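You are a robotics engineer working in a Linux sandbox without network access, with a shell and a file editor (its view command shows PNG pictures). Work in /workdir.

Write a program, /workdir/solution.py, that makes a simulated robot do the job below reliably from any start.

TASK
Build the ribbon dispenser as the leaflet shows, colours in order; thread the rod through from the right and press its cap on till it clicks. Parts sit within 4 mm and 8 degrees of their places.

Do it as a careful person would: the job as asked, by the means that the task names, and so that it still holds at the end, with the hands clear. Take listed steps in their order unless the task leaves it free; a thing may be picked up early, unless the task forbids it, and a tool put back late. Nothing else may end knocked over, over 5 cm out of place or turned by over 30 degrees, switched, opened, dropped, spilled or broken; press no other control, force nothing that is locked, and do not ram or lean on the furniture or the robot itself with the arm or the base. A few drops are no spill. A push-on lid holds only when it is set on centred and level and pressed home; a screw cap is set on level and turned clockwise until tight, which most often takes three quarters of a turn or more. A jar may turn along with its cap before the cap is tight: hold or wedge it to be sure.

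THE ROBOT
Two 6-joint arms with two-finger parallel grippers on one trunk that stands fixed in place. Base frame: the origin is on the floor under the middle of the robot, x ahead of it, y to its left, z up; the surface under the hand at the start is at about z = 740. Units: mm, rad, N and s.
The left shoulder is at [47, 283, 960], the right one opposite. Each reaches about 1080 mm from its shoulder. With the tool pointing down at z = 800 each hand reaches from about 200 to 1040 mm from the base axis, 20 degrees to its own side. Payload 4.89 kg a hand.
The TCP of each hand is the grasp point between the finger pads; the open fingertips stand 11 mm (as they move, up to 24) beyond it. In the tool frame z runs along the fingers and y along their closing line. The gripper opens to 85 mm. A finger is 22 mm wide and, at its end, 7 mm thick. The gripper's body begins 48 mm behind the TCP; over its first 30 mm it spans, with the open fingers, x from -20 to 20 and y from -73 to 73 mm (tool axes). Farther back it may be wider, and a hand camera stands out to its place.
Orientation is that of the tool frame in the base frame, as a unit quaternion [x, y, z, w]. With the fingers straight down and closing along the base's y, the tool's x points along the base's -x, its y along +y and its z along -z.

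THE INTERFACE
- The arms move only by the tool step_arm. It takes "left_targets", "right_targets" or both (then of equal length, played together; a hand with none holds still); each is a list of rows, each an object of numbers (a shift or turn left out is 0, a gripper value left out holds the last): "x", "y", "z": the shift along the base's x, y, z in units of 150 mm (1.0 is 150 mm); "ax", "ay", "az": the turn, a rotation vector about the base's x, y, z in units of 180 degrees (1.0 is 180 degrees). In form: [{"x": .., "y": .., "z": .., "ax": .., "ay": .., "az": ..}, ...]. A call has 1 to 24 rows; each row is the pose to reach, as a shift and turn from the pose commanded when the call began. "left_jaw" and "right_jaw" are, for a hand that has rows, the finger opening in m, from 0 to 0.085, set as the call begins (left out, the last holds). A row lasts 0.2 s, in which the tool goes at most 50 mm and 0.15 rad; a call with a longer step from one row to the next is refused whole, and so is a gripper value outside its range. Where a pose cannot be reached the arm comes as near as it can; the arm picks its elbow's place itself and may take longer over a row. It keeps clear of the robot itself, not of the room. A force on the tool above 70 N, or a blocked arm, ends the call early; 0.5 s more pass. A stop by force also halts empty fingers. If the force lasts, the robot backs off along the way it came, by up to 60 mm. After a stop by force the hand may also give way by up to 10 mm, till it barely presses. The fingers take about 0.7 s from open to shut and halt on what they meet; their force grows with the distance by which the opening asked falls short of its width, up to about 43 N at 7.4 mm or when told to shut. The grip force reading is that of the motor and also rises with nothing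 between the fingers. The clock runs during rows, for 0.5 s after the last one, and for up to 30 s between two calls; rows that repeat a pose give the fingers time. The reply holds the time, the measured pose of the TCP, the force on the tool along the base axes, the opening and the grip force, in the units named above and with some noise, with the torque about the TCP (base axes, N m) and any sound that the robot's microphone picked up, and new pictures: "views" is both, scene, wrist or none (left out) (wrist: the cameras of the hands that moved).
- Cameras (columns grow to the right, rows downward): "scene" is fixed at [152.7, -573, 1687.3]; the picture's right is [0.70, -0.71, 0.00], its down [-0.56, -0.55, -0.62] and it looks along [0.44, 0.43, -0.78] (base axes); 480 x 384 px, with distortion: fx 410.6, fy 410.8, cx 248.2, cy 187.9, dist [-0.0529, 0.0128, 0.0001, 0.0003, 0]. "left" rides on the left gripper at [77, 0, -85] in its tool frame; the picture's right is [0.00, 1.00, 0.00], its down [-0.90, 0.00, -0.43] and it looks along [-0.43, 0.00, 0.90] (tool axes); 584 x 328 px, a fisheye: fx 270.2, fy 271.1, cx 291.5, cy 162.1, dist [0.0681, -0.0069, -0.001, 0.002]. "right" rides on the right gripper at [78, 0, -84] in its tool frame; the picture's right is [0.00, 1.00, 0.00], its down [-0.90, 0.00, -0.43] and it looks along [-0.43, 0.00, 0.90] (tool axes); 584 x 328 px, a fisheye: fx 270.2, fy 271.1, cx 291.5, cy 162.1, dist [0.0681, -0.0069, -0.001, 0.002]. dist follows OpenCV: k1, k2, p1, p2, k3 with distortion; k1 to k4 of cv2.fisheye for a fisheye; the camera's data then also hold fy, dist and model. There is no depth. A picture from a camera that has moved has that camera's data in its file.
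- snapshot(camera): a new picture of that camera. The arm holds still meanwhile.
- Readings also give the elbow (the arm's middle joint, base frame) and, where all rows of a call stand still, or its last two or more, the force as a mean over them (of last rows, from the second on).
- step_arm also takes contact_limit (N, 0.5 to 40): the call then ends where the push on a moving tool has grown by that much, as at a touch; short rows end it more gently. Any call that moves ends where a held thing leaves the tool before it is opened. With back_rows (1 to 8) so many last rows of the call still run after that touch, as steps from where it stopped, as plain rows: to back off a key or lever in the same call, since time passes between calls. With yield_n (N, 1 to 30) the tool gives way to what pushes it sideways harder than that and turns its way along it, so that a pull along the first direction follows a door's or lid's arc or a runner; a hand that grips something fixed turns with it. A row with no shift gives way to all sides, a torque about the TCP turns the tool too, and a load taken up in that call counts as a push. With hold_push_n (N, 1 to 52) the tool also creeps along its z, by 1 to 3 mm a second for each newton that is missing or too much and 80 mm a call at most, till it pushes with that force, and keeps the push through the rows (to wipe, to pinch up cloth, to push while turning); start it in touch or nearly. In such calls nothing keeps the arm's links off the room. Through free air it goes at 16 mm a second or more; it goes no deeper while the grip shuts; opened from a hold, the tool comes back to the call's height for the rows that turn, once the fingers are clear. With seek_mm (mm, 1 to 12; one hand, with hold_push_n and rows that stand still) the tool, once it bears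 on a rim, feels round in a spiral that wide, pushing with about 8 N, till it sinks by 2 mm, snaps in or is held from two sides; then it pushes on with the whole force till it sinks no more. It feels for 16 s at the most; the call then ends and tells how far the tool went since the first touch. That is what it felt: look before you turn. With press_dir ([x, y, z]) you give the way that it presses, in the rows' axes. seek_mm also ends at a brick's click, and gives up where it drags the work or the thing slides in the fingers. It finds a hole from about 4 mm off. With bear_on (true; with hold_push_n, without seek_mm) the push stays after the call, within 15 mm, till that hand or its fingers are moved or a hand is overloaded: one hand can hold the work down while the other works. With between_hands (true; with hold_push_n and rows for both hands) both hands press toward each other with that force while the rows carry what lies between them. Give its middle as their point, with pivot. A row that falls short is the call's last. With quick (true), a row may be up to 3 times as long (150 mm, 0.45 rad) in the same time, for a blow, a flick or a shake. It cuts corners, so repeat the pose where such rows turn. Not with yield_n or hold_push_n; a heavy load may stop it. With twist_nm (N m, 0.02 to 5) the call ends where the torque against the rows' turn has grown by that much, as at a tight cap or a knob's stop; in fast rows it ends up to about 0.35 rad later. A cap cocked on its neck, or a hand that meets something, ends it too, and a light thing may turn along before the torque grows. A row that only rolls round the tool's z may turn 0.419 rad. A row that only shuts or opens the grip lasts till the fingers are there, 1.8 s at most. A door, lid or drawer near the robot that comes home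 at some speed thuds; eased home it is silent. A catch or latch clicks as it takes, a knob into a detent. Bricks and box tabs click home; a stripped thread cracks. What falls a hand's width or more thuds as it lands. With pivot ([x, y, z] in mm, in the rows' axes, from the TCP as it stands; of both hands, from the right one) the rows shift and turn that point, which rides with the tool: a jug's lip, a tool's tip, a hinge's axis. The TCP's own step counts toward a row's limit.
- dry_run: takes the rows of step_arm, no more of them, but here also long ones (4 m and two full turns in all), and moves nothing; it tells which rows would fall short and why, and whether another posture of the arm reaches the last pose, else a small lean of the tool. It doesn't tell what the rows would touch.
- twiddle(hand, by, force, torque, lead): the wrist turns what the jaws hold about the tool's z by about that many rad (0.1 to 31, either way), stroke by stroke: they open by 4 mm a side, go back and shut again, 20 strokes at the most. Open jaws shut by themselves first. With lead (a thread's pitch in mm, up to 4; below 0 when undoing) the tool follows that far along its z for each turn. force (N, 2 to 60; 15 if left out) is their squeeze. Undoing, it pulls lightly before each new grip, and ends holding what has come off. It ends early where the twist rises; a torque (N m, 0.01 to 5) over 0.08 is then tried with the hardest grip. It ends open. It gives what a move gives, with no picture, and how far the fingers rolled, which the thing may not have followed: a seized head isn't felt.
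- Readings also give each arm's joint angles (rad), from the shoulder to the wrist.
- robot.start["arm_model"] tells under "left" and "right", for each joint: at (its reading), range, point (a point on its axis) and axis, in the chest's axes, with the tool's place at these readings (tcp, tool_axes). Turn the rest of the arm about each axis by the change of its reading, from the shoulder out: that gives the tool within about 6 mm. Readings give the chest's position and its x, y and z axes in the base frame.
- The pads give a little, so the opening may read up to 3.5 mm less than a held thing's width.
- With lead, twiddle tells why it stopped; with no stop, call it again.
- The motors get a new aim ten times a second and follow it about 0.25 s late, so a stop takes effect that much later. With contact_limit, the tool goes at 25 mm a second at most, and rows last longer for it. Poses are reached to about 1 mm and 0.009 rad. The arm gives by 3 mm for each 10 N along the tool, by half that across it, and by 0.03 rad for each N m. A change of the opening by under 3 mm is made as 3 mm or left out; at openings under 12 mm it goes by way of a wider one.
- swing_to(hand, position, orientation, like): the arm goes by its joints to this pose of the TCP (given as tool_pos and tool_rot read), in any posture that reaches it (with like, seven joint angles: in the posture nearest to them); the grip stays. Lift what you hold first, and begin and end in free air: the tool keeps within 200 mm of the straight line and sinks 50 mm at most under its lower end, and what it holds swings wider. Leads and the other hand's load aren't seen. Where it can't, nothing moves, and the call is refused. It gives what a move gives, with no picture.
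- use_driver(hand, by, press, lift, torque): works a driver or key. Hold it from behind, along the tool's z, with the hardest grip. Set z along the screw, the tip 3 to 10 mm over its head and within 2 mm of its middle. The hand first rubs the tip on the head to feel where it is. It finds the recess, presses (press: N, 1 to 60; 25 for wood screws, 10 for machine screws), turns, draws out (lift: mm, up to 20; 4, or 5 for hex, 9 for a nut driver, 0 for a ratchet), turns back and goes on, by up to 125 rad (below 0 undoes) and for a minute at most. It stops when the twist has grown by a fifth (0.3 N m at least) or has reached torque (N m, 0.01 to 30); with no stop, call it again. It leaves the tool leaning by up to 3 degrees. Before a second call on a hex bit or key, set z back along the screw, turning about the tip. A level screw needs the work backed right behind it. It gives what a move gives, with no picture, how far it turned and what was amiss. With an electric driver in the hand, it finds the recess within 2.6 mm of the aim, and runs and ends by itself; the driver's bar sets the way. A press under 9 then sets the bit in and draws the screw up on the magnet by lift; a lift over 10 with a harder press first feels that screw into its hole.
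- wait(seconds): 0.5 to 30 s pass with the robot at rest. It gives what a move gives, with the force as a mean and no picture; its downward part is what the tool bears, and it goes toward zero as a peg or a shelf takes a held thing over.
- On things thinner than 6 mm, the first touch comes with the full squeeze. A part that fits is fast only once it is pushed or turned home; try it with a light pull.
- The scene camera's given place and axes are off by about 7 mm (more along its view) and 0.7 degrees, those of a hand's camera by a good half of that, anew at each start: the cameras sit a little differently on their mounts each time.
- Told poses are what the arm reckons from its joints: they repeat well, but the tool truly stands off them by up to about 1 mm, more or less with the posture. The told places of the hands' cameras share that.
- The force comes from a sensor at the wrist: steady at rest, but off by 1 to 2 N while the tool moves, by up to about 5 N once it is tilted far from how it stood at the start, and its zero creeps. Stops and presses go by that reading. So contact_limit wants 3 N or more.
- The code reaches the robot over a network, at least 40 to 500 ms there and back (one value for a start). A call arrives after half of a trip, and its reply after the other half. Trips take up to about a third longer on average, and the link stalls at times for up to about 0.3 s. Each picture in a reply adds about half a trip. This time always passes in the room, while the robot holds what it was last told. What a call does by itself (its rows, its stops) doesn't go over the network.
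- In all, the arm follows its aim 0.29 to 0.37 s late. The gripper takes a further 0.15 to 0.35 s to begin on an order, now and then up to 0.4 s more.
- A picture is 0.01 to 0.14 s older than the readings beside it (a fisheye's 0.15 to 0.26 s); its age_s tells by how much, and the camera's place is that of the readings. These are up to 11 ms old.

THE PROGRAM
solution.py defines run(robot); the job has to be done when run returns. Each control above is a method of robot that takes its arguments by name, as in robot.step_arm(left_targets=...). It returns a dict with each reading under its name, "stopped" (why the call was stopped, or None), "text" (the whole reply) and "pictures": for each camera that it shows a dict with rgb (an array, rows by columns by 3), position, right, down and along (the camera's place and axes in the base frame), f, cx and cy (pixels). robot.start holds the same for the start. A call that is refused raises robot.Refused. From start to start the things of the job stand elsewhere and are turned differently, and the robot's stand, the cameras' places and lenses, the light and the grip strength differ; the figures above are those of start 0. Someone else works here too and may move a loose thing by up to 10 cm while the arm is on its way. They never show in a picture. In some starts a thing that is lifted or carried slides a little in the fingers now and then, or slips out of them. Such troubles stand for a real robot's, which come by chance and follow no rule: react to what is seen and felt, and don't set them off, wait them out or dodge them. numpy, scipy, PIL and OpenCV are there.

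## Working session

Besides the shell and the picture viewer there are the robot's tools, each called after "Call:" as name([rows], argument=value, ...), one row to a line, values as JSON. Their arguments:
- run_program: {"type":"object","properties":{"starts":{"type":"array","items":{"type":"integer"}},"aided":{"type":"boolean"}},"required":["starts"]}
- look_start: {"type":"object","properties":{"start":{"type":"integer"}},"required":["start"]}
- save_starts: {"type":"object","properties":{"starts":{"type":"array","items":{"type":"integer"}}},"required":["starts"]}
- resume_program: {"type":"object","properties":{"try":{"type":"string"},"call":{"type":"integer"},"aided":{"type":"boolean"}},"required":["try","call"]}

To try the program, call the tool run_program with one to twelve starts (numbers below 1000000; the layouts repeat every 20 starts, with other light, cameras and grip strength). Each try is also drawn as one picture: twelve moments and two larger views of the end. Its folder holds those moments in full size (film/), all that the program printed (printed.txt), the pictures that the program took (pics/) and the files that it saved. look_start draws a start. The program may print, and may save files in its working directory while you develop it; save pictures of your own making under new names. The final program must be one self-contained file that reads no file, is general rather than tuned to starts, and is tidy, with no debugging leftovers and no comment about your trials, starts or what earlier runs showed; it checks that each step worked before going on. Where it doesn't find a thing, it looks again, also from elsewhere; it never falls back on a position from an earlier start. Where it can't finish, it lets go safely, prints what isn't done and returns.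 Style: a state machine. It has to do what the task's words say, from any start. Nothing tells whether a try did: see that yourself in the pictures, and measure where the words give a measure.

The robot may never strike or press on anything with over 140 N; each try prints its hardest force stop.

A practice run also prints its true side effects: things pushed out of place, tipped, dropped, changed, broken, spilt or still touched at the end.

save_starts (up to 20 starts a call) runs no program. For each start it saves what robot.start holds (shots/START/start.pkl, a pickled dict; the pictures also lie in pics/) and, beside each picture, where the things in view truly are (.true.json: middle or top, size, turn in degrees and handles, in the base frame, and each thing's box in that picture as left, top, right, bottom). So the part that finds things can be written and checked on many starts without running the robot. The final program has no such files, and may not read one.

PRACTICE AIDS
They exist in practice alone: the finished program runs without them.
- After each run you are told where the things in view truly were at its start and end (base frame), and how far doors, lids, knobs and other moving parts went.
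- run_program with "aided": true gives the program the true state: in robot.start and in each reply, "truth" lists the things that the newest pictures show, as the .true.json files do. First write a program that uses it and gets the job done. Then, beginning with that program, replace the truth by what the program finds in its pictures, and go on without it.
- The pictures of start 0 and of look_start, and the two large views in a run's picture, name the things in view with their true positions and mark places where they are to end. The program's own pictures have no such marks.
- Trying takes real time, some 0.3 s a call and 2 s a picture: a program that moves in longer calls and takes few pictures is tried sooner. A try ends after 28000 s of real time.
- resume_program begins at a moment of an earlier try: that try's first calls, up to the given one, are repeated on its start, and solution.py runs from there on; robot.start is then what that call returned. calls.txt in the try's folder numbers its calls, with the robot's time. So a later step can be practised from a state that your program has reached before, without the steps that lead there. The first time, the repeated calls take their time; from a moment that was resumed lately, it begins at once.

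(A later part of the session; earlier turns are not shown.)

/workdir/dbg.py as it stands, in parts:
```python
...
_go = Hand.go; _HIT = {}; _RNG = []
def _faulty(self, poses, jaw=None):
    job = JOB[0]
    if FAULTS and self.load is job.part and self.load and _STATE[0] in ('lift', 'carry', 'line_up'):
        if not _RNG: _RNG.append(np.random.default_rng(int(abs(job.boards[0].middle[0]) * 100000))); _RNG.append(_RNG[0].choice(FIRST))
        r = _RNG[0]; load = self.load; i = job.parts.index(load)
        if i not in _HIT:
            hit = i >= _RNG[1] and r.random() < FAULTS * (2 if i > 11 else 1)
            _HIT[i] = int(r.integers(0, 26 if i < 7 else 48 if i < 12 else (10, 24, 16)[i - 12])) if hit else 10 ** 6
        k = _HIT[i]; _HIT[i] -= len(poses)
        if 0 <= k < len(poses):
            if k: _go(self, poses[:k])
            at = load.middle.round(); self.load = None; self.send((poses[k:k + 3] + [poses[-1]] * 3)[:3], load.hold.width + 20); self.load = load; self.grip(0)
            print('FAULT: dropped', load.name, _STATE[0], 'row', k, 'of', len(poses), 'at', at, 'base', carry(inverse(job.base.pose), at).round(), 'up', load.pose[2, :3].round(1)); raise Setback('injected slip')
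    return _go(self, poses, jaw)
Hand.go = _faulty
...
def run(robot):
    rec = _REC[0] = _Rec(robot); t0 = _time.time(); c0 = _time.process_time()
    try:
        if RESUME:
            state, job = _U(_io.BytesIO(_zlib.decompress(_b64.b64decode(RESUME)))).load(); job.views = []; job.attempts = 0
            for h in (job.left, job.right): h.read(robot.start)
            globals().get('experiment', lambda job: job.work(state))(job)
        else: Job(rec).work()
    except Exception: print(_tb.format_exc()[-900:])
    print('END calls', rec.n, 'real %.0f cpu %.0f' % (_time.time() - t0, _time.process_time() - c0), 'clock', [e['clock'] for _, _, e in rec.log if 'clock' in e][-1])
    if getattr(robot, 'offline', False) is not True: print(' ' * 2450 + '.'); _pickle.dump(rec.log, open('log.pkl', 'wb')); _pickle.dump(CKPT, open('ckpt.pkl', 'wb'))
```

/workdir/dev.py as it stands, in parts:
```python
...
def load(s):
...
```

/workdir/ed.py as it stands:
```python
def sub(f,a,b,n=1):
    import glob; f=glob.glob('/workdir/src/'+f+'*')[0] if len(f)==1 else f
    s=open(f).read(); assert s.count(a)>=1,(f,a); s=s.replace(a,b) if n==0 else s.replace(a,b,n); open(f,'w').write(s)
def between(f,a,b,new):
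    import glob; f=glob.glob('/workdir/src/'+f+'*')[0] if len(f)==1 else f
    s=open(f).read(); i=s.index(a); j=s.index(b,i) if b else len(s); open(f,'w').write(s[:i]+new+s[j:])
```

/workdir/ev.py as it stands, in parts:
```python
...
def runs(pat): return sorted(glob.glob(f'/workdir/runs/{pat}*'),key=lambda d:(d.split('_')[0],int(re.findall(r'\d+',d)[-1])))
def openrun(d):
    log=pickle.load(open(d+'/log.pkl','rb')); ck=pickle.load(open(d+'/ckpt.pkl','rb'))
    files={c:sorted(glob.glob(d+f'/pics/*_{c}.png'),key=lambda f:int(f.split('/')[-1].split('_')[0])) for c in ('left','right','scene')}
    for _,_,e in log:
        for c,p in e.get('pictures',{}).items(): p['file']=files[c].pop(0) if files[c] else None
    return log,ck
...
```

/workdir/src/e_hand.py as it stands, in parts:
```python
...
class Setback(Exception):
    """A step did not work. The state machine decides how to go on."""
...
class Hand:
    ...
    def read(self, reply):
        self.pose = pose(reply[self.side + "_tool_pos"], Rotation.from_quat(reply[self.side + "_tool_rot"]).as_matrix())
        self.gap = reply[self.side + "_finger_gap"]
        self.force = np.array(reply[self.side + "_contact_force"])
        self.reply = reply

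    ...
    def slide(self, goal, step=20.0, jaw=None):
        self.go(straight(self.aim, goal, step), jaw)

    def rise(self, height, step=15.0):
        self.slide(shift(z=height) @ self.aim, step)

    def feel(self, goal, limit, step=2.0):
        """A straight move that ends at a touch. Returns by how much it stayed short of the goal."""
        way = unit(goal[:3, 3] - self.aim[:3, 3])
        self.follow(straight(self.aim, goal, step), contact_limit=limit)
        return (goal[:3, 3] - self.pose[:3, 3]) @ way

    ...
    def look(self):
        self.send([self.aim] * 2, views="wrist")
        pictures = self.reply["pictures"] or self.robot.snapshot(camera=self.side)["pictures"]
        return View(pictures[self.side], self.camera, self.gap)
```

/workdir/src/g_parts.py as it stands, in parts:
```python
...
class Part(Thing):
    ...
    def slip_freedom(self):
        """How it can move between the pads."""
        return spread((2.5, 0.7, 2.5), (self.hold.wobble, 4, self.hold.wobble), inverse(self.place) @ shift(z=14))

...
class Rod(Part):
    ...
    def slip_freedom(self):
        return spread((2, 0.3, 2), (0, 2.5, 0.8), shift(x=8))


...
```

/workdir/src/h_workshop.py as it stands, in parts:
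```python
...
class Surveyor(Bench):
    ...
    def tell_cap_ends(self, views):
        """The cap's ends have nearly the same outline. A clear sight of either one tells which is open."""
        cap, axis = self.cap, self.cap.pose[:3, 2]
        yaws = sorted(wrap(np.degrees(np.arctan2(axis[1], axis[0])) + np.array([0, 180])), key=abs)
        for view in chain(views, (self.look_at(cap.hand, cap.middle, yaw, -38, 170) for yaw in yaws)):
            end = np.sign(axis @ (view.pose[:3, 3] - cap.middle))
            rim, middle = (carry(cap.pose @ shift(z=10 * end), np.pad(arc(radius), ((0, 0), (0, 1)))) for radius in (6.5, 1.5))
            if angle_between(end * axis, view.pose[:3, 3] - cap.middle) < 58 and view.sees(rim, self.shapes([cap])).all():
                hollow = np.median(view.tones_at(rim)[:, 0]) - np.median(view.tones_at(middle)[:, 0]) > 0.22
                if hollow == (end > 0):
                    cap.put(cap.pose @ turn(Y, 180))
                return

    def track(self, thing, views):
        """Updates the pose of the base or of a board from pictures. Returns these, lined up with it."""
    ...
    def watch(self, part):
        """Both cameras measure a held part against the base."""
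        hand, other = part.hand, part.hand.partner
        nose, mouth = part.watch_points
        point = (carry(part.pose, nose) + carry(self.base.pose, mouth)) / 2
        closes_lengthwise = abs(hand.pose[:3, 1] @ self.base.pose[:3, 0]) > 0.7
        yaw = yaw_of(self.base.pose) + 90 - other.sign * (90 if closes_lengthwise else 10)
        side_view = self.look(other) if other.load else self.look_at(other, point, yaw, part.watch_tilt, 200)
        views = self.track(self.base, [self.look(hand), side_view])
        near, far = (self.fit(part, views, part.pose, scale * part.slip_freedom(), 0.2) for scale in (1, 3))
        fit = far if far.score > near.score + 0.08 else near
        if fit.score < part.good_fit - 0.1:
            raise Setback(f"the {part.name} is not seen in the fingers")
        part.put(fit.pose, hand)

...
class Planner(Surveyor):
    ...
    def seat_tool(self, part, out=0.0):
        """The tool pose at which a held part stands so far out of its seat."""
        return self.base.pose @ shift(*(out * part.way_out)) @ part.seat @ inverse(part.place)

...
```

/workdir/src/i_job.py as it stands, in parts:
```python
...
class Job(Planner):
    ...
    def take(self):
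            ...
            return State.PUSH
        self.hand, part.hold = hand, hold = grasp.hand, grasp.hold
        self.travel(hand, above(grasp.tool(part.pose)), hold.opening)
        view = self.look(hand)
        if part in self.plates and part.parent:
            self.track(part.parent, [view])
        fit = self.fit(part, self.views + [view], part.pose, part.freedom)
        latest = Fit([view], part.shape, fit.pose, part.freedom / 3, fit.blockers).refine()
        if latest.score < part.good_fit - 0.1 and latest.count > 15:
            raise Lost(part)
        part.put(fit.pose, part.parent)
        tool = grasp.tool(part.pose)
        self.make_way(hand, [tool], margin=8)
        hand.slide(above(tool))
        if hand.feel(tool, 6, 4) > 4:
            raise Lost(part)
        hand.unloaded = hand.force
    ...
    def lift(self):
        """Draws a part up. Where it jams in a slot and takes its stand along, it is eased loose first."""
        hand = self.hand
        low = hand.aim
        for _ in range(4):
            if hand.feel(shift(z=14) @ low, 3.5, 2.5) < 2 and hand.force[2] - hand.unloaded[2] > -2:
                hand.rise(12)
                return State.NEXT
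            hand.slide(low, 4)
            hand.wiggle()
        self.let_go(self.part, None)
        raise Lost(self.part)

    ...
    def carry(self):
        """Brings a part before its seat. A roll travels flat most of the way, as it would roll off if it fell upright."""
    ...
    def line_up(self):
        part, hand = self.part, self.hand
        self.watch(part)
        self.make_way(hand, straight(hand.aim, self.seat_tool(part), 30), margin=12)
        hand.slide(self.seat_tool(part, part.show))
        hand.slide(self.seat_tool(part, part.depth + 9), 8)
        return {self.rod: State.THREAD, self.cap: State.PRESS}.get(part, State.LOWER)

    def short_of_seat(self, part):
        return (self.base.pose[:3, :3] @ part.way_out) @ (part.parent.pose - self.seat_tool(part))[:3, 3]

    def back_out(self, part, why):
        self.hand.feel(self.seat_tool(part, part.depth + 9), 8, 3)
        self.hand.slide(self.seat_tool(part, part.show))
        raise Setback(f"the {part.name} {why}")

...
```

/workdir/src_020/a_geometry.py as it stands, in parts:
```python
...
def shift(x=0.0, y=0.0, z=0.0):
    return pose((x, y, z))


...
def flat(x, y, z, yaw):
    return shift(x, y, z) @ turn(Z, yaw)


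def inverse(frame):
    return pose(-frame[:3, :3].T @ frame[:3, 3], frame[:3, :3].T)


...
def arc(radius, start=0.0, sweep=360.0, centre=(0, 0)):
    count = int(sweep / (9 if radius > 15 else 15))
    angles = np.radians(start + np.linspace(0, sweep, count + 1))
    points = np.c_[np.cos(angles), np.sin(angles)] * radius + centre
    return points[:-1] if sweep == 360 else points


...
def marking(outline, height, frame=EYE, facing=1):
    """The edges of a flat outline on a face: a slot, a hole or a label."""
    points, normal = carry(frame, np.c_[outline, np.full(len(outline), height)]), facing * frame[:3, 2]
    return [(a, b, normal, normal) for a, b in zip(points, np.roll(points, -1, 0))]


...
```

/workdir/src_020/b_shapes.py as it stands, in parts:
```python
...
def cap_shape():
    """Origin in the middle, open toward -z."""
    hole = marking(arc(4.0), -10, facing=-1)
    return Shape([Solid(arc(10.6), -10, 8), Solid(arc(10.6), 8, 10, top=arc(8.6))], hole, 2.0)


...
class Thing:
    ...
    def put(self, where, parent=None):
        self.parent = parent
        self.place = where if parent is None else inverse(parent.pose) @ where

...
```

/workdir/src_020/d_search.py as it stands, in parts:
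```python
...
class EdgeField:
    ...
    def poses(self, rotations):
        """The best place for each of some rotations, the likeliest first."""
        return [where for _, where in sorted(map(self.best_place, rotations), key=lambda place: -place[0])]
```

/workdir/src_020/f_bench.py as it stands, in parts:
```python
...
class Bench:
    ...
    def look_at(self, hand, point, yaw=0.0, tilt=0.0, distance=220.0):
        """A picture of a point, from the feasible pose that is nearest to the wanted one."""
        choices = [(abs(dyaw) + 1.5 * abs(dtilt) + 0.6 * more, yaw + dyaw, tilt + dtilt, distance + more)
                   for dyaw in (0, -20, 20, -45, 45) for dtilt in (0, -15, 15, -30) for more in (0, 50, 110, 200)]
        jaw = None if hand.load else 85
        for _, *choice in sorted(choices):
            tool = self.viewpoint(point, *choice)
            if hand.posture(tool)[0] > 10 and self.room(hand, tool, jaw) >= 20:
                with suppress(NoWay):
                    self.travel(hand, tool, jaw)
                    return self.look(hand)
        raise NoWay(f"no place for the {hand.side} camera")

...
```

```bash
cd /workdir && cat > p.py <<'E'
from ed import *
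sub('b','marking(arc(4.0), -10, facing=-1)','marking(arc(5.5), -10, facing=-1)')
sub('h','for radius in (6.5, 1.5))','for radius in (7.5, 1.5))')
sub('i','latest.score < part.good_fit - 0.1 and','latest.score < part.good_fit - 0.06 - 0.04 * self.attempts and')
sub('i','                hand.rise(12)\n','                hand.rise(30)\n')
sub('i','''        hand.slide(self.seat_tool(part, part.depth + 9), 8)
        return {''','''        if hand.feel(self.seat_tool(part, part.depth + 9), 5, 4) > 4:
            self.back_out(part, "touches too early")
        return {''')
sub('i','''        self.hand.feel(self.seat_tool(part, part.depth + 9), 8, 3)
''','''        self.hand.feel(self.seat_tool(part, max(part.depth, self.short_of_seat(part)) + 9), 8, 3)
''')
between('h','''        side_view = self.look(other)''','''        part.put(fit.pose, hand)''','''        views = []
        with suppress(NoWay):
            views.append(self.look(other) if other.load else self.look_at(other, point, yaw, part.watch_tilt, 200))
        views = self.track(self.base, [self.look(hand)] + views)
        near, far = (self.fit(part, views, part.pose, scale * part.slip_freedom(), 0.2) for scale in (1, 3))
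        fit = far if far.score > near.score + 0.08 else near
        if fit.score < part.good_fit:
            wide = (self.fit(part, views, shift(z=-drop) @ part.pose, 3 * part.slip_freedom(), 0.2) for drop in (12, 24))
            fit = max(fit, *wide, key=lambda fit: fit.score)
        if fit.score < part.good_fit - 0.03:
            raise Setback(f"the {part.name} is not seen in the fingers")
''')
sub('f','for dyaw in (0, -20, 20, -45, 45) for','for dyaw in (0, -20, 20, -45, 45, -80, 80) for')
sub('dbg.py','''; raise Setback('injected slip')
''','''
            if self.gap > 1.5: return _go(self, poses[min(k + 2, len(poses) - 1):], None)
            raise Setback('injected slip')
''')
E
python p.py; python build.py; grep -n "LINE_UP end plate" runs/021_start40/printed.txt | head -3;  grep -n "#4[0-9][0-9] " runs/021_start41/printed.txt | grep -v "  f" | head -8; cat build.py
```

```text
2246 lines
42:#63 LINE_UP end plate
46:#66 LINE_UP end plate
50:#69 LINE_UP end plate
273:#401 SEARCH rod
291:#407 LOCATE rod
295:#413 TAKE rod
297:#418 LIFT rod
298:#420 CARRY rod
299:#421 LINE_UP rod
303:#427 THREAD rod
306:#434 LOCATE cap
import glob,sys,pickle,base64
s=''.join(open(f).read() for f in sorted(glob.glob('/workdir/src/*.py')))
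if 'final' not in sys.argv: s+=open('/workdir/dbg.py').read()
if 'resume' in sys.argv:
    i=sys.argv.index('resume'); c=pickle.load(open('/workdir/runs/%s/ckpt.pkl'%sys.argv[i+1],'rb'))
    s=s.replace('RESUME = None','RESUME = %r'%base64.b64encode(c[int(sys.argv[i+2])]))
if 'faults' in sys.argv: s=s.replace('FAULTS = 0','FAULTS = '+sys.argv[sys.argv.index('faults')+1])
if 'exp' in sys.argv: s+=open(sys.argv[sys.argv.index('exp')+1]).read()
compile(s,'solution.py','exec'); open('/workdir/solution.py','w').write(s); print(s.count('\n'),'lines')
```

```bash
cd /workdir && python build.py resume 021_start40 63
```

```text
2246 lines
```

Call:
resume_program(try="021_start40", call=63, aided=true)

```text
start 40: the program ran to its end; ended at 988 s after 350 calls; force stops 0; side effects: none; picture: runs/022_start40/film.png
truly, at the start (base frame, mm): dispenser base middle [592.0, -64.0, 758.0], turned -110.0 degrees; end plate middle [632.0, 324.0, 776.0], turned -95.0 degrees; end plate middle [627.0, 263.0, 776.0], turned -95.0 degrees; plywood divider middle [712.0, 317.0, 773.0], turned -95.0 degrees; plywood divider middle [707.0, 264.0, 773.0], turned -95.0 degrees; plywood divider middle [703.0, 210.0, 773.0], turned -95.0 degrees; plywood divider middle [699.0, 156.0, 773.0], turned -95.0 degrees; taped ribbon roll middle [703.0, -273.0, 763.0], turned 11.0 degrees; taped ribbon roll middle [546.0, -296.0, 766.0], turned -168.0 degrees; taped ribbon roll middle [438.0, -217.0, 759.0], turned 5.0 degrees; taped ribbon roll middle [556.0, -377.0, 766.0], turned 170.0 degrees; taped ribbon roll middle [662.0, -538.0, 752.0], turned -49.0 degrees; headed rod middle [463.0, -363.0, 768.0], turned -92.0 degrees; ribbon guide middle [509.0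, 196.0, 767.0], turned 86.0 degrees; rod cap middle [642.0, 215.0, 764.0], turned 139.0 degrees; divider board middle [621.0, 243.0, 747.0], turned -95.0 degrees
truly, at the end (base frame, mm): dispenser base middle [592.0, -64.0, 758.0], turned -110.0 degrees; end plate middle [627.0, 10.0, 784.0], turned -110.0 degrees; end plate middle [571.0, -144.0, 784.0], turned 70.0 degrees; plywood divider middle [583.0, -112.0, 781.0], turned -110.0 degrees; plywood divider middle [594.0, -82.0, 781.0], turned -110.0 degrees; taped ribbon roll middle [620.0, -7.0, 790.0], turned -20.0 degrees; taped ribbon roll middle [611.0, -37.0, 790.0], turned 160.0 degrees; taped ribbon roll middle [599.0, -67.0, 790.0], turned 160.0 degrees; taped ribbon roll middle [588.0, -98.0, 790.0], turned -20.0 degrees; taped ribbon roll middle [577.0, -126.0, 790.0], turned 160.0 degrees; headed rod middle [598.0, -70.0, 789.0], turned -108.0 degrees; ribbon guide middle [552.0, -50.0, 775.0], turned 70.0 degrees; rod cap middle [632.0, 23.0, 789.0], turned 160.0 degrees; ribbon board middle [565.0, -358.0, 755.0], turned -88.0 degrees; divider board middle [621.0, 243.0, 747.0], turned -95.0 degrees; satin petal box middle [460.0, -755.0, 755.0], turned -91.0 degrees
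uilt.
END calls 350 real 653 cpu 63 clock 987.6
                                                                                                                                                                                                                                                                                                                                                                                                                                                                                                                                                                                                                                                                                                                                                                                                                                                                                                                                                                                                                                                                                                                                                                                                                                                                                                                                                                                                                                                                                                                                                                                                                                                                                                                                                                                                                                                                                                                                                                                                                                                                                                                                                                                                                                                                                                                                                                                                                                                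                                                                                                  .
```

```bash
cd /workdir && cat t9.py; python build.py >/dev/null
```

```text
from ev import *
import sys
ims=[]
for d in runs(sys.argv[1]):
    log,ck=openrun(d); _,job=getjob(ck,min(ck)); L=job.leaflet.pose
    u,v=np.meshgrid(np.linspace(-212,212,636),np.linspace(1,0,450))
    P=carry(L,np.dstack([u,135*v,268*v]))
    best=None
    for _,_,e in log[1:]:
        if not e.get('pictures'): continue
        (side,p),=e['pictures'].items()
        c=np.array(p['position']); m=P[225,318]
        a=angle_between(np.array(p['along']),m-c)
        if best is None or a+0.05*np.linalg.norm(m-c)<best[0]: best=(a+0.05*np.linalg.norm(m-c),e)
    vw=getview(job,best[1]); im=vw.sample(vw.rgb,vw.project(P),cv2.INTER_CUBIC).clip(0,255).astype(np.uint8)
    ims.append(label(np.ascontiguousarray(im),d[-8:]))
sheet(ims,'v/a.png',4,0.7)
```

```bash
cd /workdir && sed -i 's/job.leaflet.pose/job.things[0].pose/; s/for d in runs(sys.argv\[1\]):/for d in [runs(a)[0] for a in sys.argv[1:]]:/' t9.py && python t9.py 020_start31 021_start52 020_start33 020_start34 020_start35 020_start36 021_start37 021_start38 021_start39 021_start40 021_start41 021_start42
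```

```text
(no output)
```

View /workdir/v/a.png

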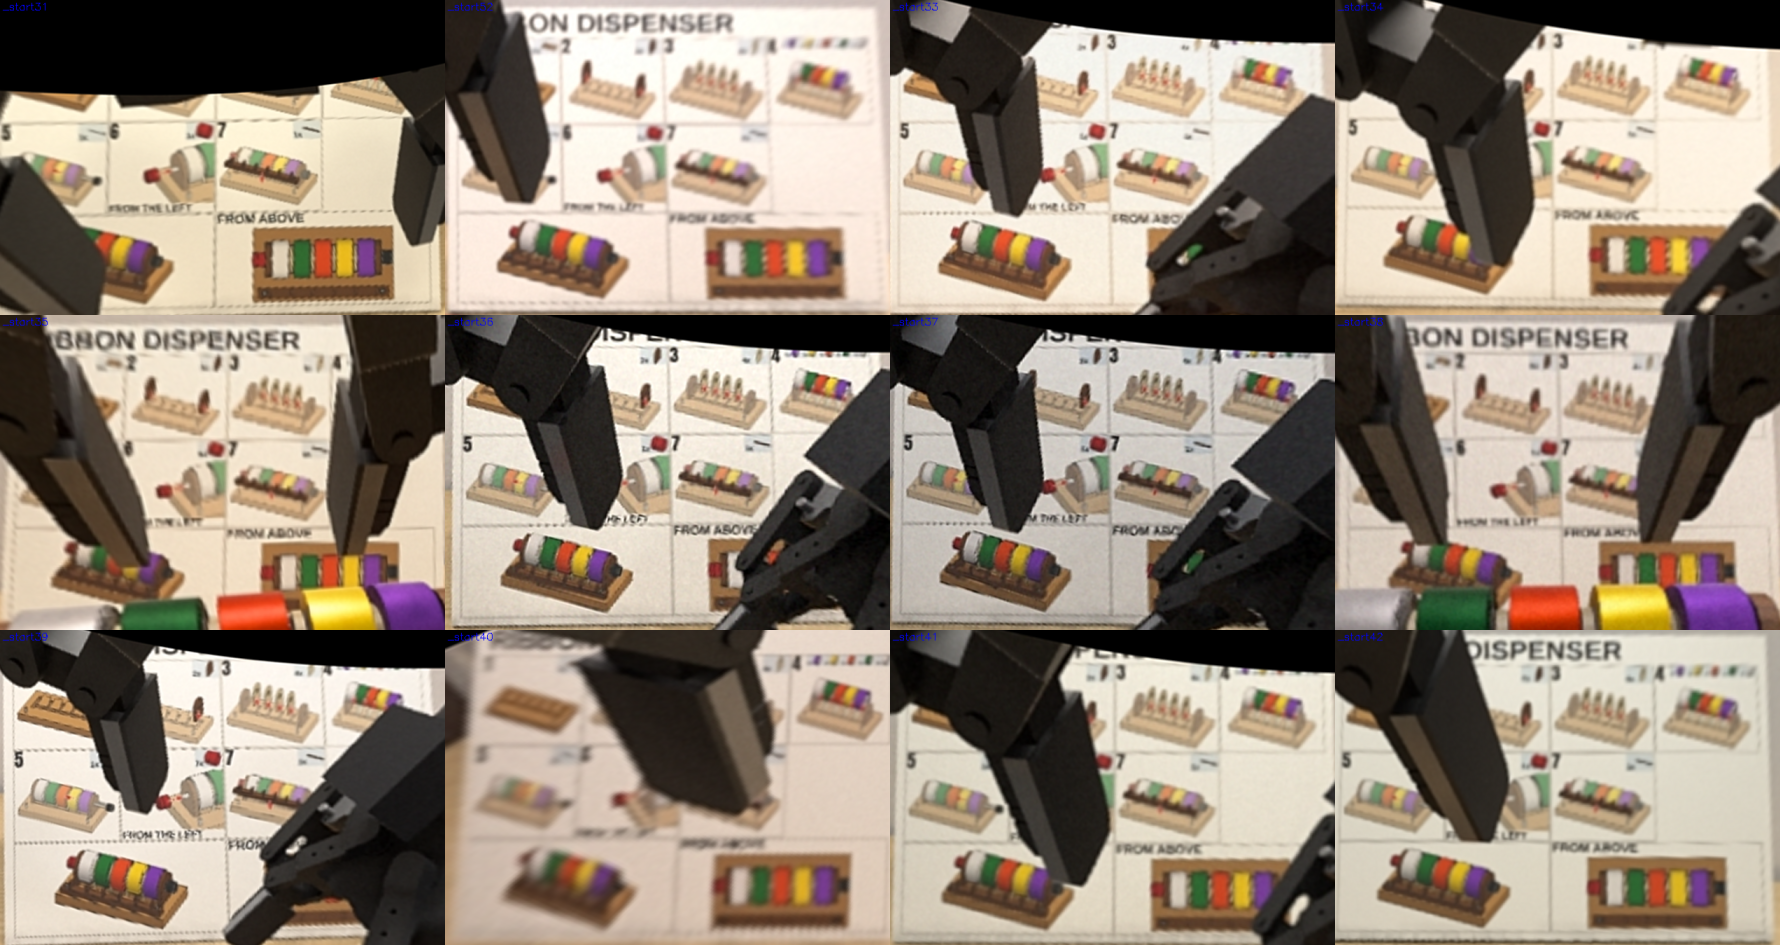

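```bash
cd /workdir && cat > t44.py <<'E'
from ev import *
import sys
R={}
for pat in sys.argv[1:]:
  for d in runs(pat):
    s=open(d+'/printed.txt').read()
    if 'The dispenser is built' not in s: continue
    log,ck=openrun(d); c=int(re.findall(r'#(\d+) INSPECT',s)[0]); off=0
    T={}
    for _,_,e in log[c-off:]:
        for t in e.get('truth') or []: T[t['name'],tuple(t['centre'])]=t
    b=[t for t in T.values() if t['name']=='dispenser base']
    if not b: continue
    b=b[-1]; B=inverse(flat(*b['centre'][:2],740,b['yaw']))
    for t in T.values():
        p=carry(B,t['centre'])
        if abs(p[0])<110 and abs(p[1])<60 and t is not b:
            k=t['name']+(' %d'%(round(p[0]/16)*16) if t['name'] in('end plate','plywood divider','taped ribbon roll') else '')
            R.setdefault(k,[]).append(np.r_[p,t['tilt']])
for k,v in sorted(R.items()): v=np.array(v); print('%-24s'%k,len(v),v.mean(0).round(1),v.min(0).round(1),v.max(0).round(1))
E
python t44.py 016 019 020 021; ls runs/021_start37; python - <<'E'
import json
t=json.load(open('/workdir/shots/0/pics/000_scene.true.json')); print(t.keys()); print([x for x in t['things'] if 'rod' in x['name']]); print({k:v for k,v in t.items() if k!='things'})
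E
```

```text
end plate -80            20 [-82.    8.1  44.    0. ] [-83.   7.  44.   0.] [-81.   9.  44.   1.]
end plate 80             20 [82.   7.8 44.   0. ] [82.  7. 44.  0.] [82.  9. 44.  0.]
headed rod               20 [ 3.2  8.1 49.  90. ] [ 3.  7. 49. 90.] [ 4.  9. 49. 90.]
plywood divider -16      20 [-16.   8.  41.   0.] [-17.   7.  41.   0.] [-15.   9.  41.   0.]
plywood divider -48      20 [-48.1   8.   41.    0. ] [-49.   7.  41.   0.] [-48.   9.  41.   0.]
plywood divider 16       20 [16.   7.9 41.   0. ] [15.  7. 41.  0.] [17.  9. 41.  0.]
plywood divider 48       20 [47.8  7.8 41.   0.2] [47.  7. 41.  0.] [49.  9. 41.  1.]
ribbon guide             20 [ -0.2 -42.   35.    0. ] [ -1. -43.  35.   0.] [  0. -41.  35.   0.]
rod cap                  20 [-96.2   8.2  49.   90. ] [-97.   7.  49.  90.] [-96.   9.  49.  90.]
taped ribbon roll -32    20 [-32.3   8.   50.   90. ] [-33.   7.  50.  90.] [-31.   9.  50.  90.]
taped ribbon roll -64    20 [-64.1   8.1  50.   90. ] [-65.   7.  50.  90.] [-63.   9.  50.  90.]
taped ribbon roll 0      20 [-0.5  8.  50.  90. ] [-2.  7. 50. 89.] [ 0.  9. 50. 90.]
taped ribbon roll 32     20 [31.7  7.8 50.  90. ] [31.  6. 50. 90.] [32.  9. 50. 90.]
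taped ribbon roll 64     20 [62.7  7.8 50.  90. ] [62.  7. 50. 90.] [64.  9. 50. 90.]
calls.txt
ckpt.pkl
film
film.png
log.pkl
pics
printed.txt
solution.py
dict_keys(['time_s', 'things'])
[{'name': 'headed rod', 'centre': [463.0, -363.0, 768.0], 'size': [22.0, 22.0, 202.0], 'yaw': -92.0, 'tilt': 90, 'foot_top_z': [757.0, 779.0], 'box': [269, 311, 314, 350]}, {'name': 'rod cap', 'centre': [642.0, 215.0, 764.0], 'size': [22.0, 22.0, 20.0], 'yaw': 139.0, 'tilt': 0, 'foot_top_z': [754.0, 774.0], 'box': [176, 150, 184, 159]}]
{'time_s': 0.0}
```

```bash
cd /workdir && ls && wc -l src/*.py && cat build.py
```

```text
brief.py
build.py
cal.pkl
cam0.py
dbg.py
dev.py
e1.py
e2.py
e3.py
ed.py
ev.py
ex
mk.sh
mock.py
moved.py
p.py
pics
replay.py
runs
shots
solution.py
src
src_019
src_020
src_old
start0
summ.py
t1.py
t10.py
t11.py
t12.py
t13.py
t14.py
t15.py
t16.py
t17.py
t18.py
t19.py
t2.py
t20.py
t21.py
t22.py
t23.py
t24.py
t25.py
t26.py
t27.py
t28.py
t3.py
t30.py
t31.py
t32.py
t33.py
t34.py
t35.py
t36.py
t37.py
t38.py
t39.py
t4.py
t40.py
t41.py
t42.py
t43.py
t44.py
t5.py
t6.py
t7.py
t8.py
t9.py
tools.py
v
   227 src/a_geometry.py
   143 src/b_shapes.py
   261 src/c_vision.py
   213 src/d_search.py
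   202 src/e_hand.py
   138 src/f_bench.py
   240 src/g_parts.py
   399 src/h_workshop.py
   311 src/i_job.py
  2134 total
import glob,sys,pickle,base64
s=''.join(open(f).read() for f in sorted(glob.glob('/workdir/src/*.py')))
if 'final' not in sys.argv: s+=open('/workdir/dbg.py').read()
if 'resume' in sys.argv:
    i=sys.argv.index('resume'); c=pickle.load(open('/workdir/runs/%s/ckpt.pkl'%sys.argv[i+1],'rb'))
    s=s.replace('RESUME = None','RESUME = %r'%base64.b64encode(c[int(sys.argv[i+2])]))
if 'faults' in sys.argv: s=s.replace('FAULTS = 0','FAULTS = '+sys.argv[sys.argv.index('faults')+1])
if 'exp' in sys.argv: s+=open(sys.argv[sys.argv.index('exp')+1]).read()
compile(s,'solution.py','exec'); open('/workdir/solution.py','w').write(s); print(s.count('\n'),'lines')
```

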